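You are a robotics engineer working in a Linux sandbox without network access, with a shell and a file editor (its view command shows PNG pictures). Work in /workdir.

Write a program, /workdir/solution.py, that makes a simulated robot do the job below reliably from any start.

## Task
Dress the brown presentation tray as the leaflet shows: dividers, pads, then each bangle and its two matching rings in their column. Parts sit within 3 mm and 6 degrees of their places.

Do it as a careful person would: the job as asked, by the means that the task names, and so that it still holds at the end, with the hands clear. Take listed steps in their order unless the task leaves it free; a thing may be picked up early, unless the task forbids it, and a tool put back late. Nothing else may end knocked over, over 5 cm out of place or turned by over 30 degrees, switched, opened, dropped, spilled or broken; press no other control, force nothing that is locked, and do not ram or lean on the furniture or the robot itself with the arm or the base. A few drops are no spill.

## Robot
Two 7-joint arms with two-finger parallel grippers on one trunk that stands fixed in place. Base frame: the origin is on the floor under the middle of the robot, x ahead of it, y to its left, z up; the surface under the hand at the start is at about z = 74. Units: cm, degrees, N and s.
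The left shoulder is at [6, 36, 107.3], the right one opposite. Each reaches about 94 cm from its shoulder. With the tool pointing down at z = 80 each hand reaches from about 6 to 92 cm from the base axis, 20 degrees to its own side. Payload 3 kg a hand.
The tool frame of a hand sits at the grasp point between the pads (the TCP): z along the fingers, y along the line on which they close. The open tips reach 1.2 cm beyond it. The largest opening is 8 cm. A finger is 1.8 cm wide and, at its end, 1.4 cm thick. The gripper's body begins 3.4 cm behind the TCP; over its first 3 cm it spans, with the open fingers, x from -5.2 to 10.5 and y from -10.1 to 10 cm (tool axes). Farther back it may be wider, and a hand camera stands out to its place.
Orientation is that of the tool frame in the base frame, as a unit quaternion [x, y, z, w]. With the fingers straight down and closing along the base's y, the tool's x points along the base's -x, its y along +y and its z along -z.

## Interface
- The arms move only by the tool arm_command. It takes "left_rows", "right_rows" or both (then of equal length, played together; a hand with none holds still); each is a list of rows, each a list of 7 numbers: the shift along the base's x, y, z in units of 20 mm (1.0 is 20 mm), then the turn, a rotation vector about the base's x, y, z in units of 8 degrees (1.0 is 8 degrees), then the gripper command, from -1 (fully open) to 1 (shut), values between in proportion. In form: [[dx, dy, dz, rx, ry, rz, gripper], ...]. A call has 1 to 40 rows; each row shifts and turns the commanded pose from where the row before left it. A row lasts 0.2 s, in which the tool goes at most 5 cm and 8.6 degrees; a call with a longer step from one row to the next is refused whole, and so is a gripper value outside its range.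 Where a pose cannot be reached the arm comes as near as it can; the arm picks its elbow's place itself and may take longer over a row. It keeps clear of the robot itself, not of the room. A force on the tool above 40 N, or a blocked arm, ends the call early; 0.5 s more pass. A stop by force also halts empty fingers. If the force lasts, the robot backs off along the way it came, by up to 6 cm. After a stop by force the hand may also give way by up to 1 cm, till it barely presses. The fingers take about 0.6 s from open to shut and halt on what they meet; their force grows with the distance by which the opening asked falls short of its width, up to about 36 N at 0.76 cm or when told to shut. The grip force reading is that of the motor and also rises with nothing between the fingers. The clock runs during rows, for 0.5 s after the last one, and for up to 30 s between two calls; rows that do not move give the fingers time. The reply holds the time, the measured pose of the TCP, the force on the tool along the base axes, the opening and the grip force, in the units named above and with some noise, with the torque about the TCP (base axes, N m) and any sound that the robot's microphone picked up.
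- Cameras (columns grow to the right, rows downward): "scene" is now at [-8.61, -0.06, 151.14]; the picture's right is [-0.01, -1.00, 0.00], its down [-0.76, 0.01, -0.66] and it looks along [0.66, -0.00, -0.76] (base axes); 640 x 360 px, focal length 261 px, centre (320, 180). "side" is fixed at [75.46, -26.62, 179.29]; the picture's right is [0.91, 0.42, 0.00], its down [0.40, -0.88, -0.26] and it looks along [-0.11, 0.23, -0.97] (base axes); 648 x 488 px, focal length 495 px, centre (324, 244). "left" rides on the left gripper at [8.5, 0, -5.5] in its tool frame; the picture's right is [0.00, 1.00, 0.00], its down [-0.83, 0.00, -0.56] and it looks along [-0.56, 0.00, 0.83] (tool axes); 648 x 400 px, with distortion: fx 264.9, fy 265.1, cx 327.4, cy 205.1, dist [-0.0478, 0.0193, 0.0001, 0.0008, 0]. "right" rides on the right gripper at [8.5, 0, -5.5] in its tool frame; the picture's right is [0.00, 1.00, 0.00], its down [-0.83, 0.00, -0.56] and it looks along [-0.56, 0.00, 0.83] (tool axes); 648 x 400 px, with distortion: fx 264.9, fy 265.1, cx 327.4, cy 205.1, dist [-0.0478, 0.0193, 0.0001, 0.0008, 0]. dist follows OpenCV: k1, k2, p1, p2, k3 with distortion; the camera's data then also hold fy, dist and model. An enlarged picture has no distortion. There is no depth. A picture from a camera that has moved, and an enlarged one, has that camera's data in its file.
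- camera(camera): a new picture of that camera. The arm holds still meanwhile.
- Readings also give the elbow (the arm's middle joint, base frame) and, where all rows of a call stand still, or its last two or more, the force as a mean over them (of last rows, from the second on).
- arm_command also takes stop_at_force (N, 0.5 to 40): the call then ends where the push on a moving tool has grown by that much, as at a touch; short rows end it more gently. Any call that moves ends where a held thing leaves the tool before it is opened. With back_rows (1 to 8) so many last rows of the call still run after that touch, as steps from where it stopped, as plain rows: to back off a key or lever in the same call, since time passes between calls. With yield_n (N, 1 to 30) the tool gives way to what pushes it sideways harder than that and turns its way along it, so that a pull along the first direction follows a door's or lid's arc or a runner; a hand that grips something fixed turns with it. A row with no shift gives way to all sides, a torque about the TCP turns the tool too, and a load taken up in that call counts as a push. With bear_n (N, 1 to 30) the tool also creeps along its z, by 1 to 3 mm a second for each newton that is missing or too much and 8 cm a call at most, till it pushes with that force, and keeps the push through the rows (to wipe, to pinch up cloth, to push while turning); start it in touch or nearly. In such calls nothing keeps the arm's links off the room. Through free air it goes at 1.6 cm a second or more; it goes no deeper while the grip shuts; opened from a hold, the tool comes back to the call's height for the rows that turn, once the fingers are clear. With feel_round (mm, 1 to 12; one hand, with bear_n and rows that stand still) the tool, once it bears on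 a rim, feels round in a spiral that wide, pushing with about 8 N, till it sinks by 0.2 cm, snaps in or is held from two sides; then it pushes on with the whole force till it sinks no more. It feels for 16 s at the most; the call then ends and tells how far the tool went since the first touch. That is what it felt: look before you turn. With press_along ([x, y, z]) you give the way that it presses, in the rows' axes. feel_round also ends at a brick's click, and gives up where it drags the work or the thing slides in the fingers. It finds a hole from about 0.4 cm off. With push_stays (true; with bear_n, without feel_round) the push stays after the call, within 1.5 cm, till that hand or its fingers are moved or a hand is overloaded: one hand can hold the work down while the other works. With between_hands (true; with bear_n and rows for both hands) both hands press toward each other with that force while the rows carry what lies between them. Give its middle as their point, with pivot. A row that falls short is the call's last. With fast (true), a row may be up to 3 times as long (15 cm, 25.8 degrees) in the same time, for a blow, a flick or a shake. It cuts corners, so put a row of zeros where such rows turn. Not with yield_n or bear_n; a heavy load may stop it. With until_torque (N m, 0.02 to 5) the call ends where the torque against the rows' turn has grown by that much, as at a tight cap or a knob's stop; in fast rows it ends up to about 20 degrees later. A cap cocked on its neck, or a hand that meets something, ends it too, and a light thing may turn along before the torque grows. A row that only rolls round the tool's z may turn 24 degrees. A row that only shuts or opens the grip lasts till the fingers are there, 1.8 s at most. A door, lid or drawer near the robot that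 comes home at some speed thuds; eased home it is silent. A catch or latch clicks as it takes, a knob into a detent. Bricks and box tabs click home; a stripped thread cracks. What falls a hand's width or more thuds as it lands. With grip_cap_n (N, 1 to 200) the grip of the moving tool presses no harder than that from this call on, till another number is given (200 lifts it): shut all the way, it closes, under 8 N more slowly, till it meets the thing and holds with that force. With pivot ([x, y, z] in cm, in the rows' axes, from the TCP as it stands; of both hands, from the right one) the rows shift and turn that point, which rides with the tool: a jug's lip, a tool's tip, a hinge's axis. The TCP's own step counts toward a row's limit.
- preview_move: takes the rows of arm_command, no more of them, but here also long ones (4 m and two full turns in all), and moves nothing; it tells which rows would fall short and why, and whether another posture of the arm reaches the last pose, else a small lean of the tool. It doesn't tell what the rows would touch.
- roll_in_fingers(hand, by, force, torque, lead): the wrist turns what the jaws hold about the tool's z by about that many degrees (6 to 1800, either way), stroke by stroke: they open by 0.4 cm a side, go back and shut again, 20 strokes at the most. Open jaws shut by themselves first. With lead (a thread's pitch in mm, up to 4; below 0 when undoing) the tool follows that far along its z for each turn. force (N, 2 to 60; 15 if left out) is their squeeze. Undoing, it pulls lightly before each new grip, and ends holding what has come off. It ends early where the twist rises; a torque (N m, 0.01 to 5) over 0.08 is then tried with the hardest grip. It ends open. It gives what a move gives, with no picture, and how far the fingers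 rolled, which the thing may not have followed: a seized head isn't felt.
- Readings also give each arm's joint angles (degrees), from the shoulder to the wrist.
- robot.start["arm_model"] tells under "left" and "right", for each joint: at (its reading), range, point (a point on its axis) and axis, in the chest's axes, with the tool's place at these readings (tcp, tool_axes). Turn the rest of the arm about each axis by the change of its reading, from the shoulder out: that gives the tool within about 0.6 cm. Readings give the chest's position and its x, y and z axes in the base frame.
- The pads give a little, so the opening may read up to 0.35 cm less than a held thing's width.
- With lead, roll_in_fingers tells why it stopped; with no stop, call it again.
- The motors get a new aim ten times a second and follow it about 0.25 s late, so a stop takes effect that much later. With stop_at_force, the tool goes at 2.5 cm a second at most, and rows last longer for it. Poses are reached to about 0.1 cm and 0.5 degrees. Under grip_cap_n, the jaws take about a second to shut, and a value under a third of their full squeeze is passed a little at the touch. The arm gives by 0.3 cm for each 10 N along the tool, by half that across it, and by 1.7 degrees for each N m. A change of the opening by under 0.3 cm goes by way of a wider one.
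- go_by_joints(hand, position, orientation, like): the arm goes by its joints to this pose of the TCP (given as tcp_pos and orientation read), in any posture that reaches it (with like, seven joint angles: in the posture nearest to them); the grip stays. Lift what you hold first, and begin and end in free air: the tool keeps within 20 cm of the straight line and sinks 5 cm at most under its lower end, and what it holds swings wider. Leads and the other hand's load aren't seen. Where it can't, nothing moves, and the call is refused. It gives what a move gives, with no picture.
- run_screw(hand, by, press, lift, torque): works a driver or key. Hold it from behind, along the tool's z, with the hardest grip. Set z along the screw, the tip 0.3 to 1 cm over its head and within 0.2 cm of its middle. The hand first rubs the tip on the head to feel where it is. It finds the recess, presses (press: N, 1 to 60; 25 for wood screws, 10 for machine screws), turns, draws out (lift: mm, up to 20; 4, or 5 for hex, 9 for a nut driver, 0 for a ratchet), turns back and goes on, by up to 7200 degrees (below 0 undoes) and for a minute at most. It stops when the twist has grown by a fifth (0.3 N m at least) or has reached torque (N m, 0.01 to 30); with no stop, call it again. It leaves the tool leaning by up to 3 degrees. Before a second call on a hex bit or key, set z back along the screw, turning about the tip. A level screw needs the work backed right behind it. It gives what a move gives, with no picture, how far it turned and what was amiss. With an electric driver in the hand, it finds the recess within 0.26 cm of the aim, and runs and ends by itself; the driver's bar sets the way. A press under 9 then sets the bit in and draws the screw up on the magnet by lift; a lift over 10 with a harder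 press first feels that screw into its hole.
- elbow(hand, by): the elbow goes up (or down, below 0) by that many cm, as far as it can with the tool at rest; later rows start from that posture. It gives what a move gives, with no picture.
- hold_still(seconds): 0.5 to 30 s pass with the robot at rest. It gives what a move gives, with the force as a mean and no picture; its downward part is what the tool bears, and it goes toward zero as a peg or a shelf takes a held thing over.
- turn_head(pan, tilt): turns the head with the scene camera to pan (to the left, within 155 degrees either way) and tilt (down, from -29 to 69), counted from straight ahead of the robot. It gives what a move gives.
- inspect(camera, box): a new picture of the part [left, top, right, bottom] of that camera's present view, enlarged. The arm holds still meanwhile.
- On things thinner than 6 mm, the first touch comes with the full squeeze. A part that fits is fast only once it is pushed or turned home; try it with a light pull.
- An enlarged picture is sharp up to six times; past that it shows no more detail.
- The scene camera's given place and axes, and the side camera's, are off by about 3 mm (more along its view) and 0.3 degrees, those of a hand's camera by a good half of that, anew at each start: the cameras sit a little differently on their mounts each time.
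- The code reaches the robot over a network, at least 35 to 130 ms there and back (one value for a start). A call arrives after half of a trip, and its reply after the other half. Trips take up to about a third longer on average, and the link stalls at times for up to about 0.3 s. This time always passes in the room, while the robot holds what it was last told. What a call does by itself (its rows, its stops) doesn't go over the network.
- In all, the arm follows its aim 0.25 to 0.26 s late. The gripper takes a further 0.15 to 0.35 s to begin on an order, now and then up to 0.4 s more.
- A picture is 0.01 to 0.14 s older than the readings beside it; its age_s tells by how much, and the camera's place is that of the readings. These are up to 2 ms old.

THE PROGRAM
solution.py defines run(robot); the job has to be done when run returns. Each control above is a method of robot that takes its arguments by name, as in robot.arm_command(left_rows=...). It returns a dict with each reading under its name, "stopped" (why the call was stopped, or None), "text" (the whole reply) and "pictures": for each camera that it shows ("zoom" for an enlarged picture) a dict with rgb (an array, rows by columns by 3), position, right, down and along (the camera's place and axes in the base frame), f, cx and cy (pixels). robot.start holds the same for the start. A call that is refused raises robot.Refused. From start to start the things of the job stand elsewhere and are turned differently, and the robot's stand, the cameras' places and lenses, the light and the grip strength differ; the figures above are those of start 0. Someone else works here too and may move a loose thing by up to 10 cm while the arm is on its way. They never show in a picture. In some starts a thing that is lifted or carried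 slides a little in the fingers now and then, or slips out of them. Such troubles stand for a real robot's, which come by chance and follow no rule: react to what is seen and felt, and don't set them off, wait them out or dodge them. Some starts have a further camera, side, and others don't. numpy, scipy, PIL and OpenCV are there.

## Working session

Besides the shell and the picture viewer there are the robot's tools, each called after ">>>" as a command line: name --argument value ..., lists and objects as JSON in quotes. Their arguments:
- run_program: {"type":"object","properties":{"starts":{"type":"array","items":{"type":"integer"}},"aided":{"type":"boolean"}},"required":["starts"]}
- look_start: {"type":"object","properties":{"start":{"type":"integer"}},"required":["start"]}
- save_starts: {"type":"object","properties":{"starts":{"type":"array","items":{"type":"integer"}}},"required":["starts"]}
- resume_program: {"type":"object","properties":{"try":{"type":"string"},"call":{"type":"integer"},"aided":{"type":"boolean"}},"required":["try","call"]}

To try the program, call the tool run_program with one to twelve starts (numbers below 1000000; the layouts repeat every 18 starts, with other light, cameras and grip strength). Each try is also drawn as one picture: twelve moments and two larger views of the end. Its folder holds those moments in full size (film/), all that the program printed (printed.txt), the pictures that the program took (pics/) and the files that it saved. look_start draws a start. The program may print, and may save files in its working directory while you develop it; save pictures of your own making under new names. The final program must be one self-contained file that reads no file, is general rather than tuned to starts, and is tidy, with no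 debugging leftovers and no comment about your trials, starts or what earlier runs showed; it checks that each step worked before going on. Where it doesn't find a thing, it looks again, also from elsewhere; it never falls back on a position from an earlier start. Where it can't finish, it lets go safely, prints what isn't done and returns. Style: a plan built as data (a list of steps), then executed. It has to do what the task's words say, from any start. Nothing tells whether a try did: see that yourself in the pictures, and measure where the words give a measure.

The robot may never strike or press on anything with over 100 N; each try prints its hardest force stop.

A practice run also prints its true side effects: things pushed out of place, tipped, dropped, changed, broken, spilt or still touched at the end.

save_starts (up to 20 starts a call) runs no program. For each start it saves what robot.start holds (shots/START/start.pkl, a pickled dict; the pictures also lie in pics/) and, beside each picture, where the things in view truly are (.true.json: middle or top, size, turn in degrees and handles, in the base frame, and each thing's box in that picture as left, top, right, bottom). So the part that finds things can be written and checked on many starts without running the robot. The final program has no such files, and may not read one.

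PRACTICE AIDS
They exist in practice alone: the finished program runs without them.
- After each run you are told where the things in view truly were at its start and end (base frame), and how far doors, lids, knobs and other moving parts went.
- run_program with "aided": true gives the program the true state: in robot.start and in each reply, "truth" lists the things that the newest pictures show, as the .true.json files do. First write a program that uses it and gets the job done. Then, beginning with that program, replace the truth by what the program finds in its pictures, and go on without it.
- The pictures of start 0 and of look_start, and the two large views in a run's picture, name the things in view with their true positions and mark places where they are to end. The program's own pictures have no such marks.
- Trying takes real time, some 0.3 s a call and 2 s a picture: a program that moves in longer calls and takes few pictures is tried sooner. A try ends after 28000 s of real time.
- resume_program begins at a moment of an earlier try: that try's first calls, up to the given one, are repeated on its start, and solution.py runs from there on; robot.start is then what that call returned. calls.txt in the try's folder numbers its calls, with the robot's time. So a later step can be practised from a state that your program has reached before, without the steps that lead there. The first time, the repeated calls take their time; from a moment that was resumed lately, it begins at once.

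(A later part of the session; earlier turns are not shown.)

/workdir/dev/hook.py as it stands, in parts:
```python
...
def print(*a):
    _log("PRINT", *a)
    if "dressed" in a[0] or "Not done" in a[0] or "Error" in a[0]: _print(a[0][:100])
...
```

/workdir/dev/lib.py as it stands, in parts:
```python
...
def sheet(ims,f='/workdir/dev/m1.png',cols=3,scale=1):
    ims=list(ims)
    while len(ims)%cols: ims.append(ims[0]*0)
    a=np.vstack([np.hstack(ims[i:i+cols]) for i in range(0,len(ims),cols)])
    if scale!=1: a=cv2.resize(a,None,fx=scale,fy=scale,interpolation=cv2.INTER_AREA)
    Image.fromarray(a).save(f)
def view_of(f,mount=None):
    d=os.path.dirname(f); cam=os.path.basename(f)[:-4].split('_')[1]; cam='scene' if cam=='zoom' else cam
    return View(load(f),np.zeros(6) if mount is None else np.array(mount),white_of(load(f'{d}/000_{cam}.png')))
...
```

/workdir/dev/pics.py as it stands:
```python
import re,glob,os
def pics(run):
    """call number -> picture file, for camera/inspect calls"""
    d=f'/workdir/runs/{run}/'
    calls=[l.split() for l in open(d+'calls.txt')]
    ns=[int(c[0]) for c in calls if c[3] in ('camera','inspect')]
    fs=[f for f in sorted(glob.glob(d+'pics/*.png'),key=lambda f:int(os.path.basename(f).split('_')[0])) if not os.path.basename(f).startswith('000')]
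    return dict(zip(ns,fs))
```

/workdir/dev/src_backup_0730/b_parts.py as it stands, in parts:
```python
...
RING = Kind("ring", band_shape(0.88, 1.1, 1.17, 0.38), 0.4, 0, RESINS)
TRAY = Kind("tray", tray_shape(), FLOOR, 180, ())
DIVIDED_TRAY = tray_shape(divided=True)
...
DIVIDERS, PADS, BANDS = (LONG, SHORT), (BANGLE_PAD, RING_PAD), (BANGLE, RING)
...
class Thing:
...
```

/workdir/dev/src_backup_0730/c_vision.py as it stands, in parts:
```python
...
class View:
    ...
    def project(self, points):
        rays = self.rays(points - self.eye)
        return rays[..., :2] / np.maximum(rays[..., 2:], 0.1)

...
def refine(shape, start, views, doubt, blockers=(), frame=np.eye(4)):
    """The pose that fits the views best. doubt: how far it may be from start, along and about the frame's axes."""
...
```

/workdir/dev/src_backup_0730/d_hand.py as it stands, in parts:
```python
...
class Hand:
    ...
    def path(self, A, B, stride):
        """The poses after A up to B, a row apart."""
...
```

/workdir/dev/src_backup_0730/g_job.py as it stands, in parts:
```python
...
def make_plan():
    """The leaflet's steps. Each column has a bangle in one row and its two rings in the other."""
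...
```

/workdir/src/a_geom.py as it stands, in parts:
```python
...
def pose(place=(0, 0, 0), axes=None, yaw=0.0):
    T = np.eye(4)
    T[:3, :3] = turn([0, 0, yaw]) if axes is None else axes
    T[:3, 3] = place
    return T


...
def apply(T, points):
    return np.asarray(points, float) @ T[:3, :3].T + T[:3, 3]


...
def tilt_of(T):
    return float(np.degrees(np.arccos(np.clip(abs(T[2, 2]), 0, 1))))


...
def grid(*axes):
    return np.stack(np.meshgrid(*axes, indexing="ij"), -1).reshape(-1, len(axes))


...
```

>>> run_program --starts '[200,201,202,203,204,205,206,207,208,209,210,211]'

```text
start 200: the program ran to its end; ended at 767 s after 445 calls; force stops 0; side effects: none; picture: runs/029_start200/film.png
truly, at the start (base frame, cm): long divider middle [71.9, -22.5, 76.5], turned -90.0 degrees; short divider middle [65.5, -22.5, 76.5], turned -90.0 degrees; short divider middle [68.7, -22.5, 76.5], turned -90.0 degrees; bangle pad middle [41.1, 41.1, 75.6], turned -165.0 degrees; red resin bangle middle [63.9, 22.2, 75.8], turned -2.0 degrees; ring pad middle [56.5, 44.4, 77.0], turned -169.0 degrees; yellow resin ring middle [55.5, -18.5, 76.4], turned -90.0 degrees; yellow resin ring middle [50.5, -13.5, 76.4], turned -90.0 degrees; bangle pad middle [79.4, 37.0, 75.6], turned 108.0 degrees; green resin bangle middle [67.1, 44.6, 75.8], turned 38.0 degrees; ring pad middle [60.0, 33.1, 77.0], turned -90.0 degrees; red resin ring middle [50.5, -23.5, 76.4], turned -90.0 degrees; red resin ring middle [55.5, -13.5, 76.4], turned -90.0 degrees; bangle pad middle [42.2, 26.1, 75.6], turned 176.0 degrees; yellow resin bangle middle [69.3, 33.5, 75.8], turned -90.0 degrees; ring pad middle [42.4, 10.1, 76.5], turned -108.0 degrees
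truly, at the end (base frame, cm): long divider middle [62.6, 5.1, 76.7], turned -90.0 degrees; short divider middle [62.7, 8.8, 76.7], turned 180.0 degrees; short divider middle [62.6, 1.3, 76.7], turned 180.0 degrees; bangle pad middle [66.3, -2.4, 77.1], turned 179.0 degrees; red resin bangle middle [66.5, 12.5, 77.3], turned -2.0 degrees; ring pad middle [58.8, -2.5, 77.5], turned 90.0 degrees; yellow resin ring middle [66.3, 3.3, 76.9], turned -90.0 degrees; yellow resin ring middle [66.4, 6.9, 76.9], turned -90.0 degrees; bangle pad middle [58.9, 5.1, 77.1], turned 90.0 degrees; green resin bangle middle [66.3, -2.4, 77.3], turned 38.0 degrees; ring pad middle [66.4, 5.1, 77.5], turned -91.0 degrees; red resin ring middle [58.8, 10.7, 76.9], turned -91.0 degrees; red resin ring middle [58.9, 14.3, 76.9], turned -91.0 degrees; bangle pad middle [66.5, 12.6, 77.1], turned 180.0 degrees; yellow resin bangle middle [58.8, 5.1, 77.3], turned -90.0 degrees; ring pad middle [58.9, 12.6, 77.5], turned -90.0 degrees
left short divider: stopped in row 16 (right hand): the held thing left the tool
yellow bangle: stopped in row 7 (left hand): the held thing left the tool
The tray is dressed.

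start 201: the program ran to its end; ended at 659 s after 402 calls; force stops 0; side effects: none; picture: runs/029_start201/film.png
truly, at the start (base frame, cm): long divider middle [76.9, -27.5, 76.5], turned -90.0 degrees; short divider middle [70.5, -27.5, 76.5], turned -90.0 degrees; short divider middle [73.7, -27.5, 76.5], turned -90.0 degrees; bangle pad middle [53.6, 37.2, 76.6], turned -170.0 degrees; red resin bangle middle [52.7, 14.8, 75.8], turned 28.0 degrees; ring pad middle [46.5, 26.0, 76.0], turned 156.0 degrees; yellow resin ring middle [60.5, -23.5, 76.4], turned -90.0 degrees; yellow resin ring middle [55.5, -18.5, 76.4], turned -90.0 degrees; bangle pad middle [65.0, 18.7, 76.6], turned -90.0 degrees; green resin bangle middle [76.6, 20.5, 75.8], turned -123.0 degrees; ring pad middle [65.0, 28.1, 77.0], turned -90.0 degrees; red resin ring middle [55.5, -28.5, 76.4], turned -90.0 degrees; red resin ring middle [60.5, -18.5, 76.4], turned -90.0 degrees; bangle pad middle [65.0, 37.5, 76.6], turned -90.0 degrees; yellow resin bangle middle [84.4, 35.1, 74.8], turned -7.0 degrees; ring pad middle [47.3, -6.9, 76.5], turned -169.0 degrees
truly, at the end (base frame, cm): long divider middle [67.9, -0.1, 76.7], turned -90.0 degrees; short divider middle [67.8, 3.7, 76.7], turned -180.0 degrees; short divider middle [67.9, -3.9, 76.7], turned -180.0 degrees; bangle pad middle [71.7, -7.6, 77.1], turned -180.0 degrees; red resin bangle middle [71.6, 7.5, 77.3], turned 28.0 degrees; ring pad middle [64.2, -7.6, 77.5], turned 90.0 degrees; yellow resin ring middle [71.7, -1.9, 76.9], turned -90.0 degrees; yellow resin ring middle [71.6, 1.6, 76.9], turned -90.0 degrees; bangle pad middle [71.6, 7.5, 77.1], turned -90.0 degrees; green resin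 bangle middle [71.6, -7.6, 77.3], turned -123.0 degrees; ring pad middle [64.1, 7.5, 77.5], turned -90.0 degrees; red resin ring middle [64.1, 5.8, 76.9], turned -90.0 degrees; red resin ring middle [64.0, 9.3, 76.9], turned -60.0 degrees; bangle pad middle [64.1, -0.1, 77.1], turned -90.0 degrees; yellow resin bangle middle [64.1, -0.1, 77.3], turned -8.0 degrees; ring pad middle [71.7, -0.1, 77.5], turned -90.0 degrees
yellow bangle: the fingers met something on the way
The tray is dressed.

start 202: the program ran to its end; ended at 697 s after 419 calls; force stops 0; side effects: none; picture: runs/029_start202/film.png
truly, at the start (base frame, cm): long divider middle [81.9, -32.5, 76.5], turned -90.0 degrees; short divider middle [75.5, -32.5, 76.5], turned -90.0 degrees; short divider middle [78.7, -32.5, 76.5], turned -90.0 degrees; bangle pad middle [57.7, 21.8, 76.6], turned 176.0 degrees; red resin bangle middle [78.9, 20.1, 75.8], turned 177.0 degrees; ring pad middle [58.1, 32.2, 77.0], turned -113.0 degrees; yellow resin ring middle [65.5, -28.5, 76.4], turned -90.0 degrees; yellow resin ring middle [60.5, -23.5, 76.4], turned -90.0 degrees; bangle pad middle [70.0, 13.7, 76.6], turned -90.0 degrees; green resin bangle middle [85.9, 34.8, 75.5], turned 121.0 degrees; ring pad middle [70.0, 23.1, 77.0], turned -90.0 degrees; red resin ring middle [60.5, -33.5, 76.4], turned -90.0 degrees; red resin ring middle [65.5, -23.5, 76.4], turned -90.0 degrees; bangle pad middle [70.0, 32.5, 76.6], turned -90.0 degrees; yellow resin bangle middle [88.9, 22.2, 74.8], turned -51.0 degrees; ring pad middle [54.0, 9.9, 76.6], turned 81.0 degrees
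truly, at the end (base frame, cm): long divider middle [72.6, -5.4, 76.7], turned -89.0 degrees; short divider middle [72.6, -1.6, 76.7], turned -179.0 degrees; short divider middle [72.7, -9.2, 76.7], turned -179.0 degrees; bangle pad middle [68.9, -5.5, 77.1], turned -179.0 degrees; red resin bangle middle [76.2, 2.1, 77.3], turned 177.0 degrees; ring pad middle [68.9, -13.0, 77.5], turned -89.0 degrees; yellow resin ring middle [76.3, -7.2, 76.9], turned -85.0 degrees; yellow resin ring middle [76.3, -3.6, 76.9], turned -90.0 degrees; bangle pad middle [76.3, 2.1, 77.1], turned -89.0 degrees; green resin bangle middle [76.4, -12.8, 77.3], turned 92.0 degrees; ring pad middle [76.3, -5.4, 77.5], turned -89.0 degrees; red resin ring middle [68.7, 0.2, 76.9], turned -90.0 degrees; red resin ring middle [68.7, 3.9, 76.9], turned -90.0 degrees; bangle pad middle [76.5, -12.8, 77.1], turned -89.0 degrees; yellow resin bangle middle [68.8, -5.4, 77.3], turned -65.0 degrees; ring pad middle [68.7, 2.1, 77.5], turned 91.0 degrees
The tray is dressed.

start 203: the program ran to its end; ended at 675 s after 395 calls; force stops 0; side effects: none; picture: runs/029_start203/film.png
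truly, at the start (base frame, cm): long divider middle [71.9, -22.5, 76.5], turned -90.0 degrees; short divider middle [65.5, -22.5, 76.5], turned -90.0 degrees; short divider middle [68.7, -22.5, 76.5], turned -90.0 degrees; bangle pad middle [79.5, 35.6, 75.6], turned 114.0 degrees; red resin bangle middle [69.3, 24.5, 75.8], turned -90.0 degrees; ring pad middle [47.8, 12.9, 77.0], turned -54.0 degrees; yellow resin ring middle [55.5, -18.5, 76.4], turned -90.0 degrees; yellow resin ring middle [50.5, -13.5, 76.4], turned -90.0 degrees; bangle pad middle [54.4, 24.5, 76.6], turned 95.0 degrees; green resin bangle middle [48.9, 43.2, 75.8], turned -97.0 degrees; ring pad middle [60.0, 33.1, 77.0], turned -90.0 degrees; red resin ring middle [50.5, -23.5, 76.4], turned -90.0 degrees; red resin ring middle [55.5, -13.5, 76.4], turned -90.0 degrees; bangle pad middle [60.0, 42.5, 76.6], turned -90.0 degrees; yellow resin bangle middle [77.2, 45.7, 75.3], turned -92.0 degrees; ring pad middle [41.8, 30.2, 76.0], turned 163.0 degrees
truly, at the end (base frame, cm): long divider middle [62.7, 5.3, 76.7], turned -90.0 degrees; short divider middle [62.6, 9.0, 76.7], turned 180.0 degrees; short divider middle [62.6, 1.5, 76.7], turned 180.0 degrees; bangle pad middle [58.9, 5.3, 77.1], turned 90.0 degrees; red resin bangle middle [66.3, 12.8, 77.3], turned -90.0 degrees; ring pad middle [58.9, 12.8, 77.5], turned -90.0 degrees; yellow resin ring middle [66.4, 3.5, 76.9], turned -90.0 degrees; yellow resin ring middle [66.3, 7.1, 76.9], turned -90.0 degrees; bangle pad middle [66.4, 12.8, 77.1], turned 90.0 degrees; green resin bangle middle [66.3, -2.2, 77.3], turned -127.0 degrees; ring pad middle [66.4, 5.3, 77.5], turned -90.0 degrees; red resin ring middle [58.9, 10.9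, 76.9], turned -90.0 degrees; red resin ring middle [58.9, 14.6, 76.9], turned -89.0 degrees; bangle pad middle [66.4, -2.3, 77.1], turned -90.0 degrees; yellow resin bangle middle [58.8, 5.3, 77.3], turned -122.0 degrees; ring pad middle [58.8, -2.3, 77.5], turned 90.0 degrees
The tray is dressed.

start 204: the program ran to its end; ended at 794 s after 420 calls; force stops 0; side effects: none; picture: runs/029_start204/film.png
truly, at the start (base frame, cm): long divider middle [71.9, -22.5, 76.5], turned -90.0 degrees; short divider middle [65.5, -22.5, 76.5], turned -90.0 degrees; short divider middle [68.7, -22.5, 76.5], turned -90.0 degrees; bangle pad middle [46.7, 42.9, 76.6], turned -70.0 degrees; red resin bangle middle [69.9, 27.9, 75.8], turned 2.0 degrees; ring pad middle [70.9, 45.4, 77.0], turned 104.0 degrees; yellow resin ring middle [55.5, -18.5, 76.4], turned -90.0 degrees; yellow resin ring middle [50.5, -13.5, 76.4], turned -90.0 degrees; bangle pad middle [48.2, 5.9, 76.6], turned -19.0 degrees; green resin bangle middle [80.4, 31.7, 74.8], turned -112.0 degrees; ring pad middle [60.0, 33.1, 77.0], turned -90.0 degrees; red resin ring middle [50.5, -23.5, 76.4], turned -90.0 degrees; red resin ring middle [55.5, -13.5, 76.4], turned -90.0 degrees; bangle pad middle [57.6, 45.2, 76.6], turned 96.0 degrees; yellow resin bangle middle [49.7, 32.7, 75.8], turned -156.0 degrees; ring pad middle [41.4, 21.4, 76.0], turned -106.0 degrees
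truly, at the end (base frame, cm): long divider middle [63.5, 4.7, 76.7], turned -93.0 degrees; short divider middle [63.7, 8.5, 76.7], turned 177.0 degrees; short divider middle [63.3, 0.9, 76.7], turned 177.0 degrees; bangle pad middle [59.7, 5.0, 77.1], turned -93.0 degrees; red resin bangle middle [67.6, 12.0, 77.3], turned -1.0 degrees; ring pad middle [59.4, -2.6, 77.5], turned 87.0 degrees; yellow resin ring middle [67.2, 2.6, 76.9], turned -93.0 degrees; yellow resin ring middle [67.4, 6.2, 76.9], turned -93.0 degrees; bangle pad middle [67.6, 12.0, 77.1], turned -93.0 degrees; green resin bangle middle [66.8, -2.9, 77.3], turned -114.0 degrees; ring pad middle [67.3, 4.4, 77.5], turned -93.0 degrees; red resin ring middle [60.1, 10.6, 76.9], turned -116.0 degrees; red resin ring middle [60.2, 14.2, 76.9], turned -98.0 degrees; bangle pad middle [66.8, -3.0, 77.1], turned 87.0 degrees; yellow resin bangle middle [59.7, 5.0, 77.3], turned -160.0 degrees; ring pad middle [60.1, 12.4, 77.5], turned -93.0 degrees
left ring pad: stopped in row 13 (left hand): the held thing left the tool
The tray is dressed.

start 205: the program ran to its end; ended at 785 s after 428 calls; force stops 0; side effects: none; picture: runs/029_start205/film.png
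truly, at the start (base frame, cm): long divider middle [71.9, -32.5, 76.5], turned -90.0 degrees; short divider middle [65.5, -32.5, 76.5], turned -90.0 degrees; short divider middle [68.7, -32.5, 76.5], turned -90.0 degrees; bangle pad middle [41.0, 31.8, 75.6], turned -118.0 degrees; red resin bangle middle [69.3, 14.5, 75.8], turned -90.0 degrees; ring pad middle [44.4, 5.0, 76.6], turned -2.0 degrees; yellow resin ring middle [55.5, -28.5, 76.4], turned -90.0 degrees; yellow resin ring middle [50.5, -23.5, 76.4], turned -90.0 degrees; bangle pad middle [79.9, 29.2, 75.6], turned 152.0 degrees; green resin bangle middle [69.3, 32.5, 75.8], turned -90.0 degrees; ring pad middle [42.5, 18.8, 76.0], turned 90.0 degrees; red resin ring middle [50.5, -33.5, 76.4], turned -90.0 degrees; red resin ring middle [55.5, -23.5, 76.4], turned -90.0 degrees; bangle pad middle [60.0, 32.5, 76.6], turned -90.0 degrees; yellow resin bangle middle [69.3, 23.5, 75.8], turned -90.0 degrees; ring pad middle [46.0, -6.9, 76.9], turned -27.0 degrees
truly, at the end (base frame, cm): long divider middle [62.8, -4.1, 76.7], turned 87.0 degrees; short divider middle [63.0, -0.4, 76.7], turned 177.0 degrees; short divider middle [62.6, -7.9, 76.7], turned 177.0 degrees; bangle pad middle [66.2, -11.8, 77.1], turned -93.0 degrees; red resin bangle middle [66.8, 3.2, 77.3], turned -93.0 degrees; ring pad middle [59.4, 3.5, 77.5], turned -93.0 degrees; yellow resin ring middle [66.4, -6.1, 76.9], turned -93.0 degrees; yellow resin ring middle [66.6, -2.5, 76.9], turned -116.0 degrees; bangle pad middle [66.9, 3.2, 77.1], turned 87.0 degrees; green resin bangle middle [66.1, -11.7, 77.3], turned -92.0 degrees; ring pad middle [58.6, -11.5, 77.5], turned 87.0 degrees; red resin ring middle [59.4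, 1.7, 76.9], turned -93.0 degrees; red resin ring middle [59.4, 5.3, 76.9], turned -93.0 degrees; bangle pad middle [59.0, -3.9, 77.1], turned -93.0 degrees; yellow resin bangle middle [59.0, -3.9, 77.3], turned -93.0 degrees; ring pad middle [66.6, -4.3, 77.5], turned -93.0 degrees
The tray is dressed.

start 206: the program ran to its end; ended at 720 s after 428 calls; force stops 0; side effects: none; picture: runs/029_start206/film.png
truly, at the start (base frame, cm): long divider middle [76.9, -22.5, 76.5], turned -90.0 degrees; short divider middle [70.5, -22.5, 76.5], turned -90.0 degrees; short divider middle [73.7, -22.5, 76.5], turned -90.0 degrees; bangle pad middle [56.0, 33.1, 76.6], turned -90.0 degrees; red resin bangle middle [74.3, 24.5, 75.8], turned -90.0 degrees; ring pad middle [46.3, 43.0, 76.0], turned -117.0 degrees; yellow resin ring middle [60.5, -18.5, 76.4], turned -90.0 degrees; yellow resin ring middle [55.5, -13.5, 76.4], turned -90.0 degrees; bangle pad middle [48.7, 14.6, 76.2], turned 166.0 degrees; green resin bangle middle [75.3, 46.5, 75.8], turned 85.0 degrees; ring pad middle [66.2, 22.4, 77.0], turned 0.0 degrees; red resin ring middle [55.5, -23.5, 76.4], turned -90.0 degrees; red resin ring middle [60.5, -13.5, 76.4], turned -90.0 degrees; bangle pad middle [65.0, 42.5, 76.6], turned -90.0 degrees; yellow resin bangle middle [75.2, 34.9, 75.8], turned -32.0 degrees; ring pad middle [47.5, 24.1, 76.0], turned 3.0 degrees
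truly, at the end (base frame, cm): long divider middle [67.5, 4.8, 76.7], turned -90.0 degrees; short divider middle [67.4, 8.6, 76.7], turned -180.0 degrees; short divider middle [67.5, 1.0, 76.7], turned -180.0 degrees; bangle pad middle [63.8, 4.8, 77.1], turned -90.0 degrees; red resin bangle middle [71.2, 12.3, 77.3], turned -90.0 degrees; ring pad middle [63.8, -2.8, 77.5], turned -90.0 degrees; yellow resin ring middle [71.3, 2.9, 76.9], turned -89.0 degrees; yellow resin ring middle [71.2, 6.6, 76.9], turned -89.0 degrees; bangle pad middle [71.2, 12.3, 77.1], turned -180.0 degrees; green resin bangle middle [71.3, -2.6, 77.3], turned 85.0 degrees; ring pad middle [63.7, 12.3, 77.5], turned -89.0 degrees; red resin ring middle [63.7, 10.4, 76.9], turned -90.0 degrees; red resin ring middle [63.7, 14.1, 76.9], turned -89.0 degrees; bangle pad middle [71.2, -2.7, 77.1], turned -90.0 degrees; yellow resin bangle middle [63.7, 4.8, 77.3], turned -60.0 degrees; ring pad middle [71.2, 4.7, 77.5], turned -90.0 degrees
yellow bangle: stopped in row 7 (left hand): the held thing left the tool
The tray is dressed.

start 207: the program ran to its end; ended at 691 s after 398 calls; force stops 0; side effects: none; picture: runs/029_start207/film.png
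truly, at the start (base frame, cm): long divider middle [76.9, -32.5, 76.5], turned -90.0 degrees; short divider middle [70.5, -32.5, 76.5], turned -90.0 degrees; short divider middle [73.7, -32.5, 76.5], turned -90.0 degrees; bangle pad middle [63.9, 13.4, 76.6], turned 141.0 degrees; red resin bangle middle [75.0, 12.9, 75.8], turned -100.0 degrees; ring pad middle [56.0, 32.5, 77.0], turned -90.0 degrees; yellow resin ring middle [60.5, -28.5, 76.4], turned -90.0 degrees; yellow resin ring middle [55.5, -23.5, 76.4], turned -90.0 degrees; bangle pad middle [45.6, 25.6, 75.6], turned 55.0 degrees; green resin bangle middle [84.5, 25.5, 74.8], turned -176.0 degrees; ring pad middle [65.0, 23.1, 77.0], turned -90.0 degrees; red resin ring middle [55.5, -33.5, 76.4], turned -90.0 degrees; red resin ring middle [60.5, -23.5, 76.4], turned -90.0 degrees; bangle pad middle [75.3, 22.5, 76.6], turned 165.0 degrees; yellow resin bangle middle [78.9, 34.4, 75.8], turned -86.0 degrees; ring pad middle [49.7, 8.1, 76.7], turned 171.0 degrees
truly, at the end (base frame, cm): long divider middle [67.6, -4.4, 76.7], turned -90.0 degrees; short divider middle [67.6, -0.7, 76.7], turned 180.0 degrees; short divider middle [67.5, -8.2, 76.7], turned 180.0 degrees; bangle pad middle [71.4, 3.1, 77.1], turned 89.0 degrees; red resin bangle middle [71.5, 3.1, 77.3], turned -86.0 degrees; ring pad middle [63.7, -12.0, 77.5], turned -90.0 degrees; yellow resin ring middle [71.3, -6.2, 76.9], turned -90.0 degrees; yellow resin ring middle [71.3, -2.7, 76.9], turned -91.0 degrees; bangle pad middle [71.3, -11.9, 77.1], turned 90.0 degrees; green resin bangle middle [71.3, -12.0, 77.3], turned -176.0 degrees; ring pad middle [71.3, -4.4, 77.5], turned -91.0 degrees; red resin ring middle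 [63.8, 1.3, 76.9], turned -90.0 degrees; red resin ring middle [63.8, 5.0, 76.9], turned -90.0 degrees; bangle pad middle [63.8, -4.4, 77.1], turned 179.0 degrees; yellow resin bangle middle [63.9, -4.4, 77.3], turned -87.0 degrees; ring pad middle [63.9, 3.1, 77.5], turned 90.0 degrees
The tray is dressed.

start 208: the program ran to its end; ended at 676 s after 394 calls; force stops 0; side effects: none; picture: runs/029_start208/film.png
truly, at the start (base frame, cm): long divider middle [71.9, -22.5, 76.5], turned -90.0 degrees; short divider middle [65.5, -22.5, 76.5], turned -90.0 degrees; short divider middle [68.7, -22.5, 76.5], turned -90.0 degrees; bangle pad middle [43.9, 33.1, 76.2], turned -110.0 degrees; red resin bangle middle [68.4, 33.0, 75.8], turned 27.0 degrees; ring pad middle [54.0, 46.1, 77.0], turned 76.0 degrees; yellow resin ring middle [55.5, -18.5, 76.4], turned -90.0 degrees; yellow resin ring middle [50.5, -13.5, 76.4], turned -90.0 degrees; bangle pad middle [41.7, 7.7, 76.1], turned 130.0 degrees; green resin bangle middle [74.2, 45.2, 75.6], turned 30.0 degrees; ring pad middle [41.7, 18.2, 76.0], turned 100.0 degrees; red resin ring middle [50.5, -23.5, 76.4], turned -90.0 degrees; red resin ring middle [55.5, -13.5, 76.4], turned -90.0 degrees; bangle pad middle [64.5, 43.6, 76.6], turned 0.0 degrees; yellow resin bangle middle [79.5, 32.5, 74.8], turned 154.0 degrees; ring pad middle [54.8, 29.3, 77.0], turned -68.0 degrees
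truly, at the end (base frame, cm): long divider middle [62.7, 5.4, 76.7], turned -91.0 degrees; short divider middle [62.7, 9.2, 76.7], turned 179.0 degrees; short divider middle [62.6, 1.7, 76.7], turned 179.0 degrees; bangle pad middle [59.0, 5.5, 77.1], turned -91.0 degrees; red resin bangle middle [66.5, 12.9, 77.3], turned 26.0 degrees; ring pad middle [58.9, -2.1, 77.5], turned 90.0 degrees; yellow resin ring middle [66.4, 3.5, 76.9], turned -90.0 degrees; yellow resin ring middle [66.4, 7.1, 76.9], turned -92.0 degrees; bangle pad middle [66.5, 12.9, 77.1], turned -1.0 degrees; green resin bangle middle [66.2, -2.1, 77.3], turned -16.0 degrees; ring pad middle [66.5, 5.3, 77.5], turned 89.0 degrees; red resin ring middle [59.0, 11.1, 76.9], turned -121.0 degrees; red resin ring middle [59.0, 14.7, 76.9], turned -90.0 degrees; bangle pad middle [66.3, -2.1, 77.1], turned -1.0 degrees; yellow resin bangle middle [59.1, 5.6, 77.3], turned 153.0 degrees; ring pad middle [59.0, 13.0, 77.5], turned -91.0 degrees
The tray is dressed.

start 209: the program ran to its end; ended at 715 s after 409 calls; force stops 0; side effects: none; picture: runs/029_start209/film.png
truly, at the start (base frame, cm): long divider middle [76.9, -32.5, 76.5], turned -90.0 degrees; short divider middle [70.5, -32.5, 76.5], turned -90.0 degrees; short divider middle [73.7, -32.5, 76.5], turned -90.0 degrees; bangle pad middle [56.0, 23.1, 76.6], turned -90.0 degrees; red resin bangle middle [83.2, 37.0, 74.8], turned 97.0 degrees; ring pad middle [48.5, 34.3, 76.6], turned -151.0 degrees; yellow resin ring middle [60.5, -28.5, 76.4], turned -90.0 degrees; yellow resin ring middle [55.5, -23.5, 76.4], turned -90.0 degrees; bangle pad middle [65.0, 13.7, 76.6], turned -90.0 degrees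; green resin bangle middle [74.3, 32.5, 75.8], turned -90.0 degrees; ring pad middle [84.3, 25.5, 76.5], turned 120.0 degrees; red resin ring middle [55.5, -33.5, 76.4], turned -90.0 degrees; red resin ring middle [60.5, -23.5, 76.4], turned -90.0 degrees; bangle pad middle [46.2, 21.8, 75.6], turned 47.0 degrees; yellow resin bangle middle [74.3, 23.5, 75.8], turned -90.0 degrees; ring pad middle [45.8, 1.7, 76.0], turned 36.0 degrees
truly, at the end (base frame, cm): long divider middle [67.4, -5.3, 76.7], turned -90.0 degrees; short divider middle [67.4, -1.5, 76.7], turned -180.0 degrees; short divider middle [67.5, -9.1, 76.7], turned -180.0 degrees; bangle pad middle [63.7, -5.3, 77.1], turned -90.0 degrees; red resin bangle middle [71.0, 2.3, 77.3], turned 101.0 degrees; ring pad middle [63.8, -12.9, 77.5], turned 90.0 degrees; yellow resin ring middle [71.3, -7.0, 76.9], turned -89.0 degrees; yellow resin ring middle [71.2, -3.4, 76.9], turned -89.0 degrees; bangle pad middle [71.2, 2.2, 77.1], turned -90.0 degrees; green resin bangle middle [71.1, -12.8, 77.3], turned -120.0 degrees; ring pad middle [71.2, -5.2, 77.5], turned 90.0 degrees; red resin ring middle [63.8, 0.3, 76.9], turned -90.0 degrees; red resin ring middle [63.7, 4.0, 76.9], turned -89.0 degrees; bangle pad middle [71.2, -12.8, 77.1], turned 90.0 degrees; yellow resin bangle middle [63.5, -5.4, 77.3], turned -89.0 degrees; ring pad middle [63.7, 2.2, 77.5], turned 90.0 degrees
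red bangle: stopped in row 8 (left hand): the held thing left the tool
The tray is dressed.

start 210: the program ran to its end; ended at 731 s after 402 calls; force stops 0; side effects: none; picture: runs/029_start210/film.png
truly, at the start (base frame, cm): long divider middle [81.9, -27.5, 76.5], turned -90.0 degrees; short divider middle [75.5, -27.5, 76.5], turned -90.0 degrees; short divider middle [78.7, -27.5, 76.5], turned -90.0 degrees; bangle pad middle [61.0, 28.1, 76.6], turned -90.0 degrees; red resin bangle middle [52.2, 7.4, 74.8], turned 14.0 degrees; ring pad middle [57.2, 38.7, 77.0], turned -58.0 degrees; yellow resin ring middle [65.5, -23.5, 76.4], turned -90.0 degrees; yellow resin ring middle [60.5, -18.5, 76.4], turned -90.0 degrees; bangle pad middle [69.4, 24.9, 76.6], turned 0.0 degrees; green resin bangle middle [89.2, 36.3, 74.8], turned -99.0 degrees; ring pad middle [51.1, 25.4, 76.0], turned -95.0 degrees; red resin ring middle [60.5, -28.5, 76.4], turned -90.0 degrees; red resin ring middle [65.5, -18.5, 76.4], turned -90.0 degrees; bangle pad middle [72.2, 40.3, 76.6], turned 149.0 degrees; yellow resin bangle middle [80.4, 18.4, 75.8], turned -131.0 degrees; ring pad middle [54.5, -5.8, 76.7], turned -9.0 degrees
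truly, at the end (base frame, cm): long divider middle [72.8, 0.0, 76.7], turned -90.0 degrees; short divider middle [72.9, 3.7, 76.7], turned -180.0 degrees; short divider middle [72.8, -3.7, 76.7], turned 180.0 degrees; bangle pad middle [69.1, 0.0, 77.1], turned -90.0 degrees; red resin bangle middle [76.5, 7.6, 77.3], turned -16.0 degrees; ring pad middle [69.0, -7.6, 77.5], turned -90.0 degrees; yellow resin ring middle [76.6, -1.7, 76.9], turned -90.0 degrees; yellow resin ring middle [76.7, 1.9, 76.9], turned -89.0 degrees; bangle pad middle [76.6, 7.5, 77.1], turned 0.0 degrees; green resin bangle middle [76.5, -7.5, 77.3], turned -129.0 degrees; ring pad middle [76.6, 0.1, 77.5], turned -90.0 degrees; red resin ring middle [69.1, 5.6, 76.9], turned -90.0 degrees; red resin ring middle [69.0, 9.2, 76.9], turned -90.0 degrees; bangle pad middle [76.5, -7.5, 77.1], turned -180.0 degrees; yellow resin bangle middle [69.0, 0.1, 77.3], turned -131.0 degrees; ring pad middle [69.0, 7.4, 77.5], turned -90.0 degrees
The tray is dressed.

start 211: the program ran to its end; ended at 736 s after 412 calls; force stops 0; side effects: none; picture: runs/029_start211/film.png
truly, at the start (base frame, cm): long divider middle [76.9, -22.5, 76.5], turned -90.0 degrees; short divider middle [70.5, -22.5, 76.5], turned -90.0 degrees; short divider middle [73.7, -22.5, 76.5], turned -90.0 degrees; bangle pad middle [45.5, 23.1, 75.6], turned 32.0 degrees; red resin bangle middle [74.3, 24.5, 75.8], turned -90.0 degrees; ring pad middle [55.2, 34.5, 77.0], turned 67.0 degrees; yellow resin ring middle [60.5, -18.5, 76.4], turned -90.0 degrees; yellow resin ring middle [55.5, -13.5, 76.4], turned -90.0 degrees; bangle pad middle [65.0, 23.7, 76.6], turned -90.0 degrees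; green resin bangle middle [80.9, 43.0, 75.5], turned -115.0 degrees; ring pad middle [65.0, 33.1, 77.0], turned -90.0 degrees; red resin ring middle [55.5, -23.5, 76.4], turned -90.0 degrees; red resin ring middle [60.5, -13.5, 76.4], turned -90.0 degrees; bangle pad middle [68.4, 41.9, 76.6], turned 180.0 degrees; yellow resin bangle middle [81.6, 33.1, 75.4], turned 100.0 degrees; ring pad middle [49.0, 8.3, 76.7], turned 58.0 degrees
truly, at the end (base frame, cm): long divider middle [67.5, 5.8, 76.7], turned -92.0 degrees; short divider middle [67.6, 9.6, 76.7], turned 178.0 degrees; short divider middle [67.3, 2.1, 76.7], turned 178.0 degrees; bangle pad middle [63.7, 6.0, 77.1], turned 88.0 degrees; red resin bangle middle [71.5, 13.2, 77.3], turned -92.0 degrees; ring pad middle [63.5, -1.5, 77.5], turned 88.0 degrees; yellow resin ring middle [71.2, 4.0, 76.9], turned -93.0 degrees; yellow resin ring middle [71.3, 7.5, 76.9], turned -92.0 degrees; bangle pad middle [71.5, 13.1, 77.1], turned -92.0 degrees; green resin bangle middle [70.8, -1.8, 77.3], turned -148.0 degrees; ring pad middle [71.2, 5.7, 77.5], turned -92.0 degrees; red resin ring middle [64.0, 11.7, 76.9], turned -93.0 degrees; red resin ring middle [64.1, 15.3, 76.9], turned -93.0 degrees; bangle pad middle [70.8, -1.8, 77.1], turned 177.0 degrees; yellow resin bangle middle [63.7, 6.0, 77.3], turned 68.0 degrees; ring pad middle [64.0, 13.5, 77.5], turned 88.0 degrees
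The tray is dressed.
```

```bash
cd /workdir/dev && cat > check.py <<'E'
"""End positions (x y z [turn]) in the reply's order, against the leaflet layout fitted to them as a rigid body."""
import numpy as np,sys
from scipy.optimize import least_squares
N='L S S BP rB RP yR yR BP gB RP rR rR BP yB RP'.split()
G={'L':[(0,0,76.7)],'S':[(0,3.75,76.7),(0,-3.75,76.7)],'BP':[(3.75,7.5,77.1),(-3.75,0,77.1),(3.75,-7.5,77.1)],
   'RP':[(-3.75,7.5,77.5),(3.75,0,77.5),(-3.75,-7.5,77.5)],'rB':[(3.75,7.5,77.3)],'yB':[(-3.75,0,77.3)],'gB':[(3.75,-7.5,77.3)],
   'yR':[(3.75,1.8,76.9),(3.75,-1.8,76.9)],'rR':[(-3.75,9.3,76.9),(-3.75,5.7,76.9)]}
PER={'L':(180,90),'S':(180,0),'BP':(90,0),'RP':(180,90)}
def R(a): c,s=np.cos(np.radians(a)),np.sin(np.radians(a)); return np.array([[c,-s,0],[s,c,0],[0,0,1]])
for line in open(sys.argv[1]):
    name,rest=line.split(':'); P=[np.array(p.split(),float) for p in rest.split(';')]; assert len(P)==16,name
    def errs(v):
        out=[]
        for n,p in zip(N,P):
            e=[p[:3]-(R(v[2])@g+[v[0],v[1],0]) for g in np.array(G[n])]; k=int(np.argmin(np.linalg.norm(e,axis=1))); out.append((n,k,e[k]))
        return out
    fixed=[i for i,n in enumerate(N) if n in PER]
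    v=least_squares(lambda v:np.concatenate([errs(v)[i][2][:2]*(3 if i<3 else 1) for i in fixed]),[*P[0][:2],(P[0][3]+180)%180-90]).x
    E=errs(v); d=[np.linalg.norm(e) for *_,e in E]; k=int(np.argmax(d))
    ang=max(abs((P[i][3]-v[2]-PER[N[i]][1]+PER[N[i]][0]/2)%PER[N[i]][0]-PER[N[i]][0]/2) for i in fixed)
    print(name,f'tray {v[0]:.2f} {v[1]:.2f} {v[2]:.1f} | all places filled {len({e[:2] for e in E})==16} | worst {10*d[k]:.1f} mm ({N[k]}) | worst turn {ang:.1f}')
E
cat > e029.txt <<'E'
200:62.6 5.1 76.7 -90;62.7 8.8 76.7 180;62.6 1.3 76.7 180;66.3 -2.4 77.1 179;66.5 12.5 77.3;58.8 -2.5 77.5 90;66.3 3.3 76.9;66.4 6.9 76.9;58.9 5.1 77.1 90;66.3 -2.4 77.3;66.4 5.1 77.5 -91;58.8 10.7 76.9;58.9 14.3 76.9;66.5 12.6 77.1 180;58.8 5.1 77.3;58.9 12.6 77.5 -90
201:67.9 -0.1 76.7 -90;67.8 3.7 76.7 -180;67.9 -3.9 76.7 -180;71.7 -7.6 77.1 -180;71.6 7.5 77.3;64.2 -7.6 77.5 90;71.7 -1.9 76.9;71.6 1.6 76.9;71.6 7.5 77.1 -90;71.6 -7.6 77.3;64.1 7.5 77.5 -90;64.1 5.8 76.9;64.0 9.3 76.9;64.1 -0.1 77.1 -90;64.1 -0.1 77.3;71.7 -0.1 77.5 -90
202:72.6 -5.4 76.7 -89;72.6 -1.6 76.7 -179;72.7 -9.2 76.7 -179;68.9 -5.5 77.1 -179;76.2 2.1 77.3;68.9 -13.0 77.5 -89;76.3 -7.2 76.9;76.3 -3.6 76.9;76.3 2.1 77.1 -89;76.4 -12.8 77.3;76.3 -5.4 77.5 -89;68.7 0.2 76.9;68.7 3.9 76.9;76.5 -12.8 77.1 -89;68.8 -5.4 77.3;68.7 2.1 77.5 91
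203:62.7 5.3 76.7 -90;62.6 9.0 76.7 180;62.6 1.5 76.7 180;58.9 5.3 77.1 90;66.3 12.8 77.3;58.9 12.8 77.5 -90;66.4 3.5 76.9;66.3 7.1 76.9;66.4 12.8 77.1 90;66.3 -2.2 77.3;66.4 5.3 77.5 -90;58.9 10.9 76.9;58.9 14.6 76.9;66.4 -2.3 77.1 -90;58.8 5.3 77.3;58.8 -2.3 77.5 90
204:63.5 4.7 76.7 -93;63.7 8.5 76.7 177;63.3 0.9 76.7 177;59.7 5.0 77.1 -93;67.6 12.0 77.3;59.4 -2.6 77.5 87;67.2 2.6 76.9;67.4 6.2 76.9;67.6 12.0 77.1 -93;66.8 -2.9 77.3;67.3 4.4 77.5 -93;60.1 10.6 76.9;60.2 14.2 76.9;66.8 -3.0 77.1 87;59.7 5.0 77.3;60.1 12.4 77.5 -93
205:62.8 -4.1 76.7 87;63.0 -0.4 76.7 177;62.6 -7.9 76.7 177;66.2 -11.8 77.1 -93;66.8 3.2 77.3;59.4 3.5 77.5 -93;66.4 -6.1 76.9;66.6 -2.5 76.9;66.9 3.2 77.1 87;66.1 -11.7 77.3;58.6 -11.5 77.5 87;59.4 1.7 76.9;59.4 5.3 76.9;59.0 -3.9 77.1 -93;59.0 -3.9 77.3;66.6 -4.3 77.5 -93
206:67.5 4.8 76.7 -90;67.4 8.6 76.7 -180;67.5 1.0 76.7 -180;63.8 4.8 77.1 -90;71.2 12.3 77.3;63.8 -2.8 77.5 -90;71.3 2.9 76.9;71.2 6.6 76.9;71.2 12.3 77.1 -180;71.3 -2.6 77.3;63.7 12.3 77.5 -89;63.7 10.4 76.9;63.7 14.1 76.9;71.2 -2.7 77.1 -90;63.7 4.8 77.3;71.2 4.7 77.5 -90
207:67.6 -4.4 76.7 -90;67.6 -0.7 76.7 180;67.5 -8.2 76.7 180;71.4 3.1 77.1 89;71.5 3.1 77.3;63.7 -12.0 77.5 -90;71.3 -6.2 76.9;71.3 -2.7 76.9;71.3 -11.9 77.1 90;71.3 -12.0 77.3;71.3 -4.4 77.5 -91;63.8 1.3 76.9;63.8 5.0 76.9;63.8 -4.4 77.1 179;63.9 -4.4 77.3;63.9 3.1 77.5 90
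208:62.7 5.4 76.7 -91;62.7 9.2 76.7 179;62.6 1.7 76.7 179;59.0 5.5 77.1 -91;66.5 12.9 77.3;58.9 -2.1 77.5 90;66.4 3.5 76.9;66.4 7.1 76.9;66.5 12.9 77.1 -1;66.2 -2.1 77.3;66.5 5.3 77.5 89;59.0 11.1 76.9;59.0 14.7 76.9;66.3 -2.1 77.1 -1;59.1 5.6 77.3;59.0 13.0 77.5 -91
209:67.4 -5.3 76.7 -90;67.4 -1.5 76.7 -180;67.5 -9.1 76.7 -180;63.7 -5.3 77.1 -90;71.0 2.3 77.3;63.8 -12.9 77.5 90;71.3 -7.0 76.9;71.2 -3.4 76.9;71.2 2.2 77.1 -90;71.1 -12.8 77.3;71.2 -5.2 77.5 90;63.8 0.3 76.9;63.7 4.0 76.9;71.2 -12.8 77.1 90;63.5 -5.4 77.3;63.7 2.2 77.5 90
210:72.8 0.0 76.7 -90;72.9 3.7 76.7 -180;72.8 -3.7 76.7 180;69.1 0.0 77.1 -90;76.5 7.6 77.3;69.0 -7.6 77.5 -90;76.6 -1.7 76.9;76.7 1.9 76.9;76.6 7.5 77.1 0;76.5 -7.5 77.3;76.6 0.1 77.5 -90;69.1 5.6 76.9;69.0 9.2 76.9;76.5 -7.5 77.1 -180;69.0 0.1 77.3;69.0 7.4 77.5 -90
211:67.5 5.8 76.7 -92;67.6 9.6 76.7 178;67.3 2.1 76.7 178;63.7 6.0 77.1 88;71.5 13.2 77.3;63.5 -1.5 77.5 88;71.2 4.0 76.9;71.3 7.5 76.9;71.5 13.1 77.1 -92;70.8 -1.8 77.3;71.2 5.7 77.5 -92;64.0 11.7 76.9;64.1 15.3 76.9;70.8 -1.8 77.1 177;63.7 6.0 77.3;64.0 13.5 77.5 88
E
python check.py e029.txt | tee c029.txt
cat > ends.py <<'E'
from lib import *
import sys,re
run=sys.argv[1]; ims=[]
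for line in open(f'c{run}.txt'):
    s,_,x,y,a=line.split()[:5]; T=pose([float(x),float(y),75.5],yaw=float(a))
    v=view_of(sorted(glob.glob(f'/workdir/runs/{run}_start{s}/pics/*_right.png'),key=lambda f:int(os.path.basename(f).split('_')[0]))[-1])
    px=v.project(apply(T,grid((-9,9),(-13,13),(0,4)))); lo=np.clip(px.min(0),0,None).astype(int); hi=px.max(0).astype(int)
    im=cv2.resize(v.rgb[lo[1]:hi[1],lo[0]:hi[0]],(430,340),interpolation=cv2.INTER_CUBIC).copy(); cv2.putText(im,s,(4,20),0,.7,(255,255,0),2); ims.append(im)
    # green rings, measured in the tray as it is fitted in the same picture
    plan=make_plan(); things=[Thing(st.kind,T@st.goal) for st in plan if st.kind not in DIVIDERS]
    F=refine(DIVIDED_TRAY,T,[v],(.4,.4,.4,.3,.3,.8),things).pose
    things={st.name:Thing(st.kind,F@st.goal) for st in plan}; out=[]
    for n in ('left green ring','right green ring'):
        f=refine(RING.shape,things[n].pose,[v],(.3,.3,.3,4,4,1),[t for k,t in things.items() if k!=n]+[Thing(TRAY,F)])
        out.append(f'{10*np.linalg.norm(f.pose[:3,3]-things[n].place):.1f} mm tilt {tilt_of(f.pose):.0f} q {f.quality:.2f}')
    print(s,out)
sheet(ims,cols=4)
E
python ends.py 029
```

```text
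200 tray 62.63 5.07 -0.5 | all places filled True | worst 1.7 mm (rR) | worst turn 0.5
201 tray 67.87 -0.09 0.5 | all places filled True | worst 2.3 mm (rR) | worst turn 0.5
202 tray 72.63 -5.40 0.8 | all places filled True | worst 1.1 mm (rR) | worst turn 0.2
203 tray 62.63 5.27 -0.1 | all places filled True | worst 1.0 mm (RP) | worst turn 0.1
204 tray 63.50 4.70 -3.0 | all places filled True | worst 1.2 mm (yR) | worst turn 0.0
205 tray 62.80 -4.13 -2.9 | all places filled True | worst 1.3 mm (gB) | worst turn 0.1
206 tray 67.47 4.79 0.4 | all places filled True | worst 1.4 mm (yR) | worst turn 0.6
207 tray 67.57 -4.43 -0.5 | all places filled True | worst 1.4 mm (rR) | worst turn 0.5
208 tray 62.67 5.43 -0.7 | all places filled True | worst 2.2 mm (yB) | worst turn 0.7
209 tray 67.44 -5.30 0.5 | all places filled True | worst 2.0 mm (yB) | worst turn 0.5
210 tray 72.83 -0.00 -0.3 | all places filled True | worst 1.7 mm (rR) | worst turn 0.3
211 tray 67.46 5.83 -2.3 | all places filled True | worst 1.3 mm (yR) | worst turn 0.7
200 ['0.1 mm tilt 2 q 0.58', '0.6 mm tilt 1 q 0.80']
201 ['1.3 mm tilt 2 q 0.52', '0.4 mm tilt 2 q 0.70']
202 ['1.6 mm tilt 1 q 0.65', '1.9 mm tilt 2 q 0.72']
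203 ['1.0 mm tilt 5 q 0.66', '0.9 mm tilt 2 q 0.81']
204 ['1.2 mm tilt 0 q 0.68', '1.8 mm tilt 2 q 0.71']
205 ['0.9 mm tilt 3 q 0.56', '1.5 mm tilt 2 q 0.55']
206 ['0.6 mm tilt 0 q 0.59', '0.4 mm tilt 2 q 0.77']
207 ['1.3 mm tilt 1 q 0.60', '1.3 mm tilt 1 q 0.62']
208 ['1.0 mm tilt 3 q 0.50', '1.5 mm tilt 2 q 0.59']
209 ['0.8 mm tilt 1 q 0.67', '0.7 mm tilt 0 q 0.60']
210 ['1.2 mm tilt 1 q 0.43', '1.3 mm tilt 4 q 0.52']
211 ['0.3 mm tilt 4 q 0.49', '1.8 mm tilt 0 q 0.63']
```

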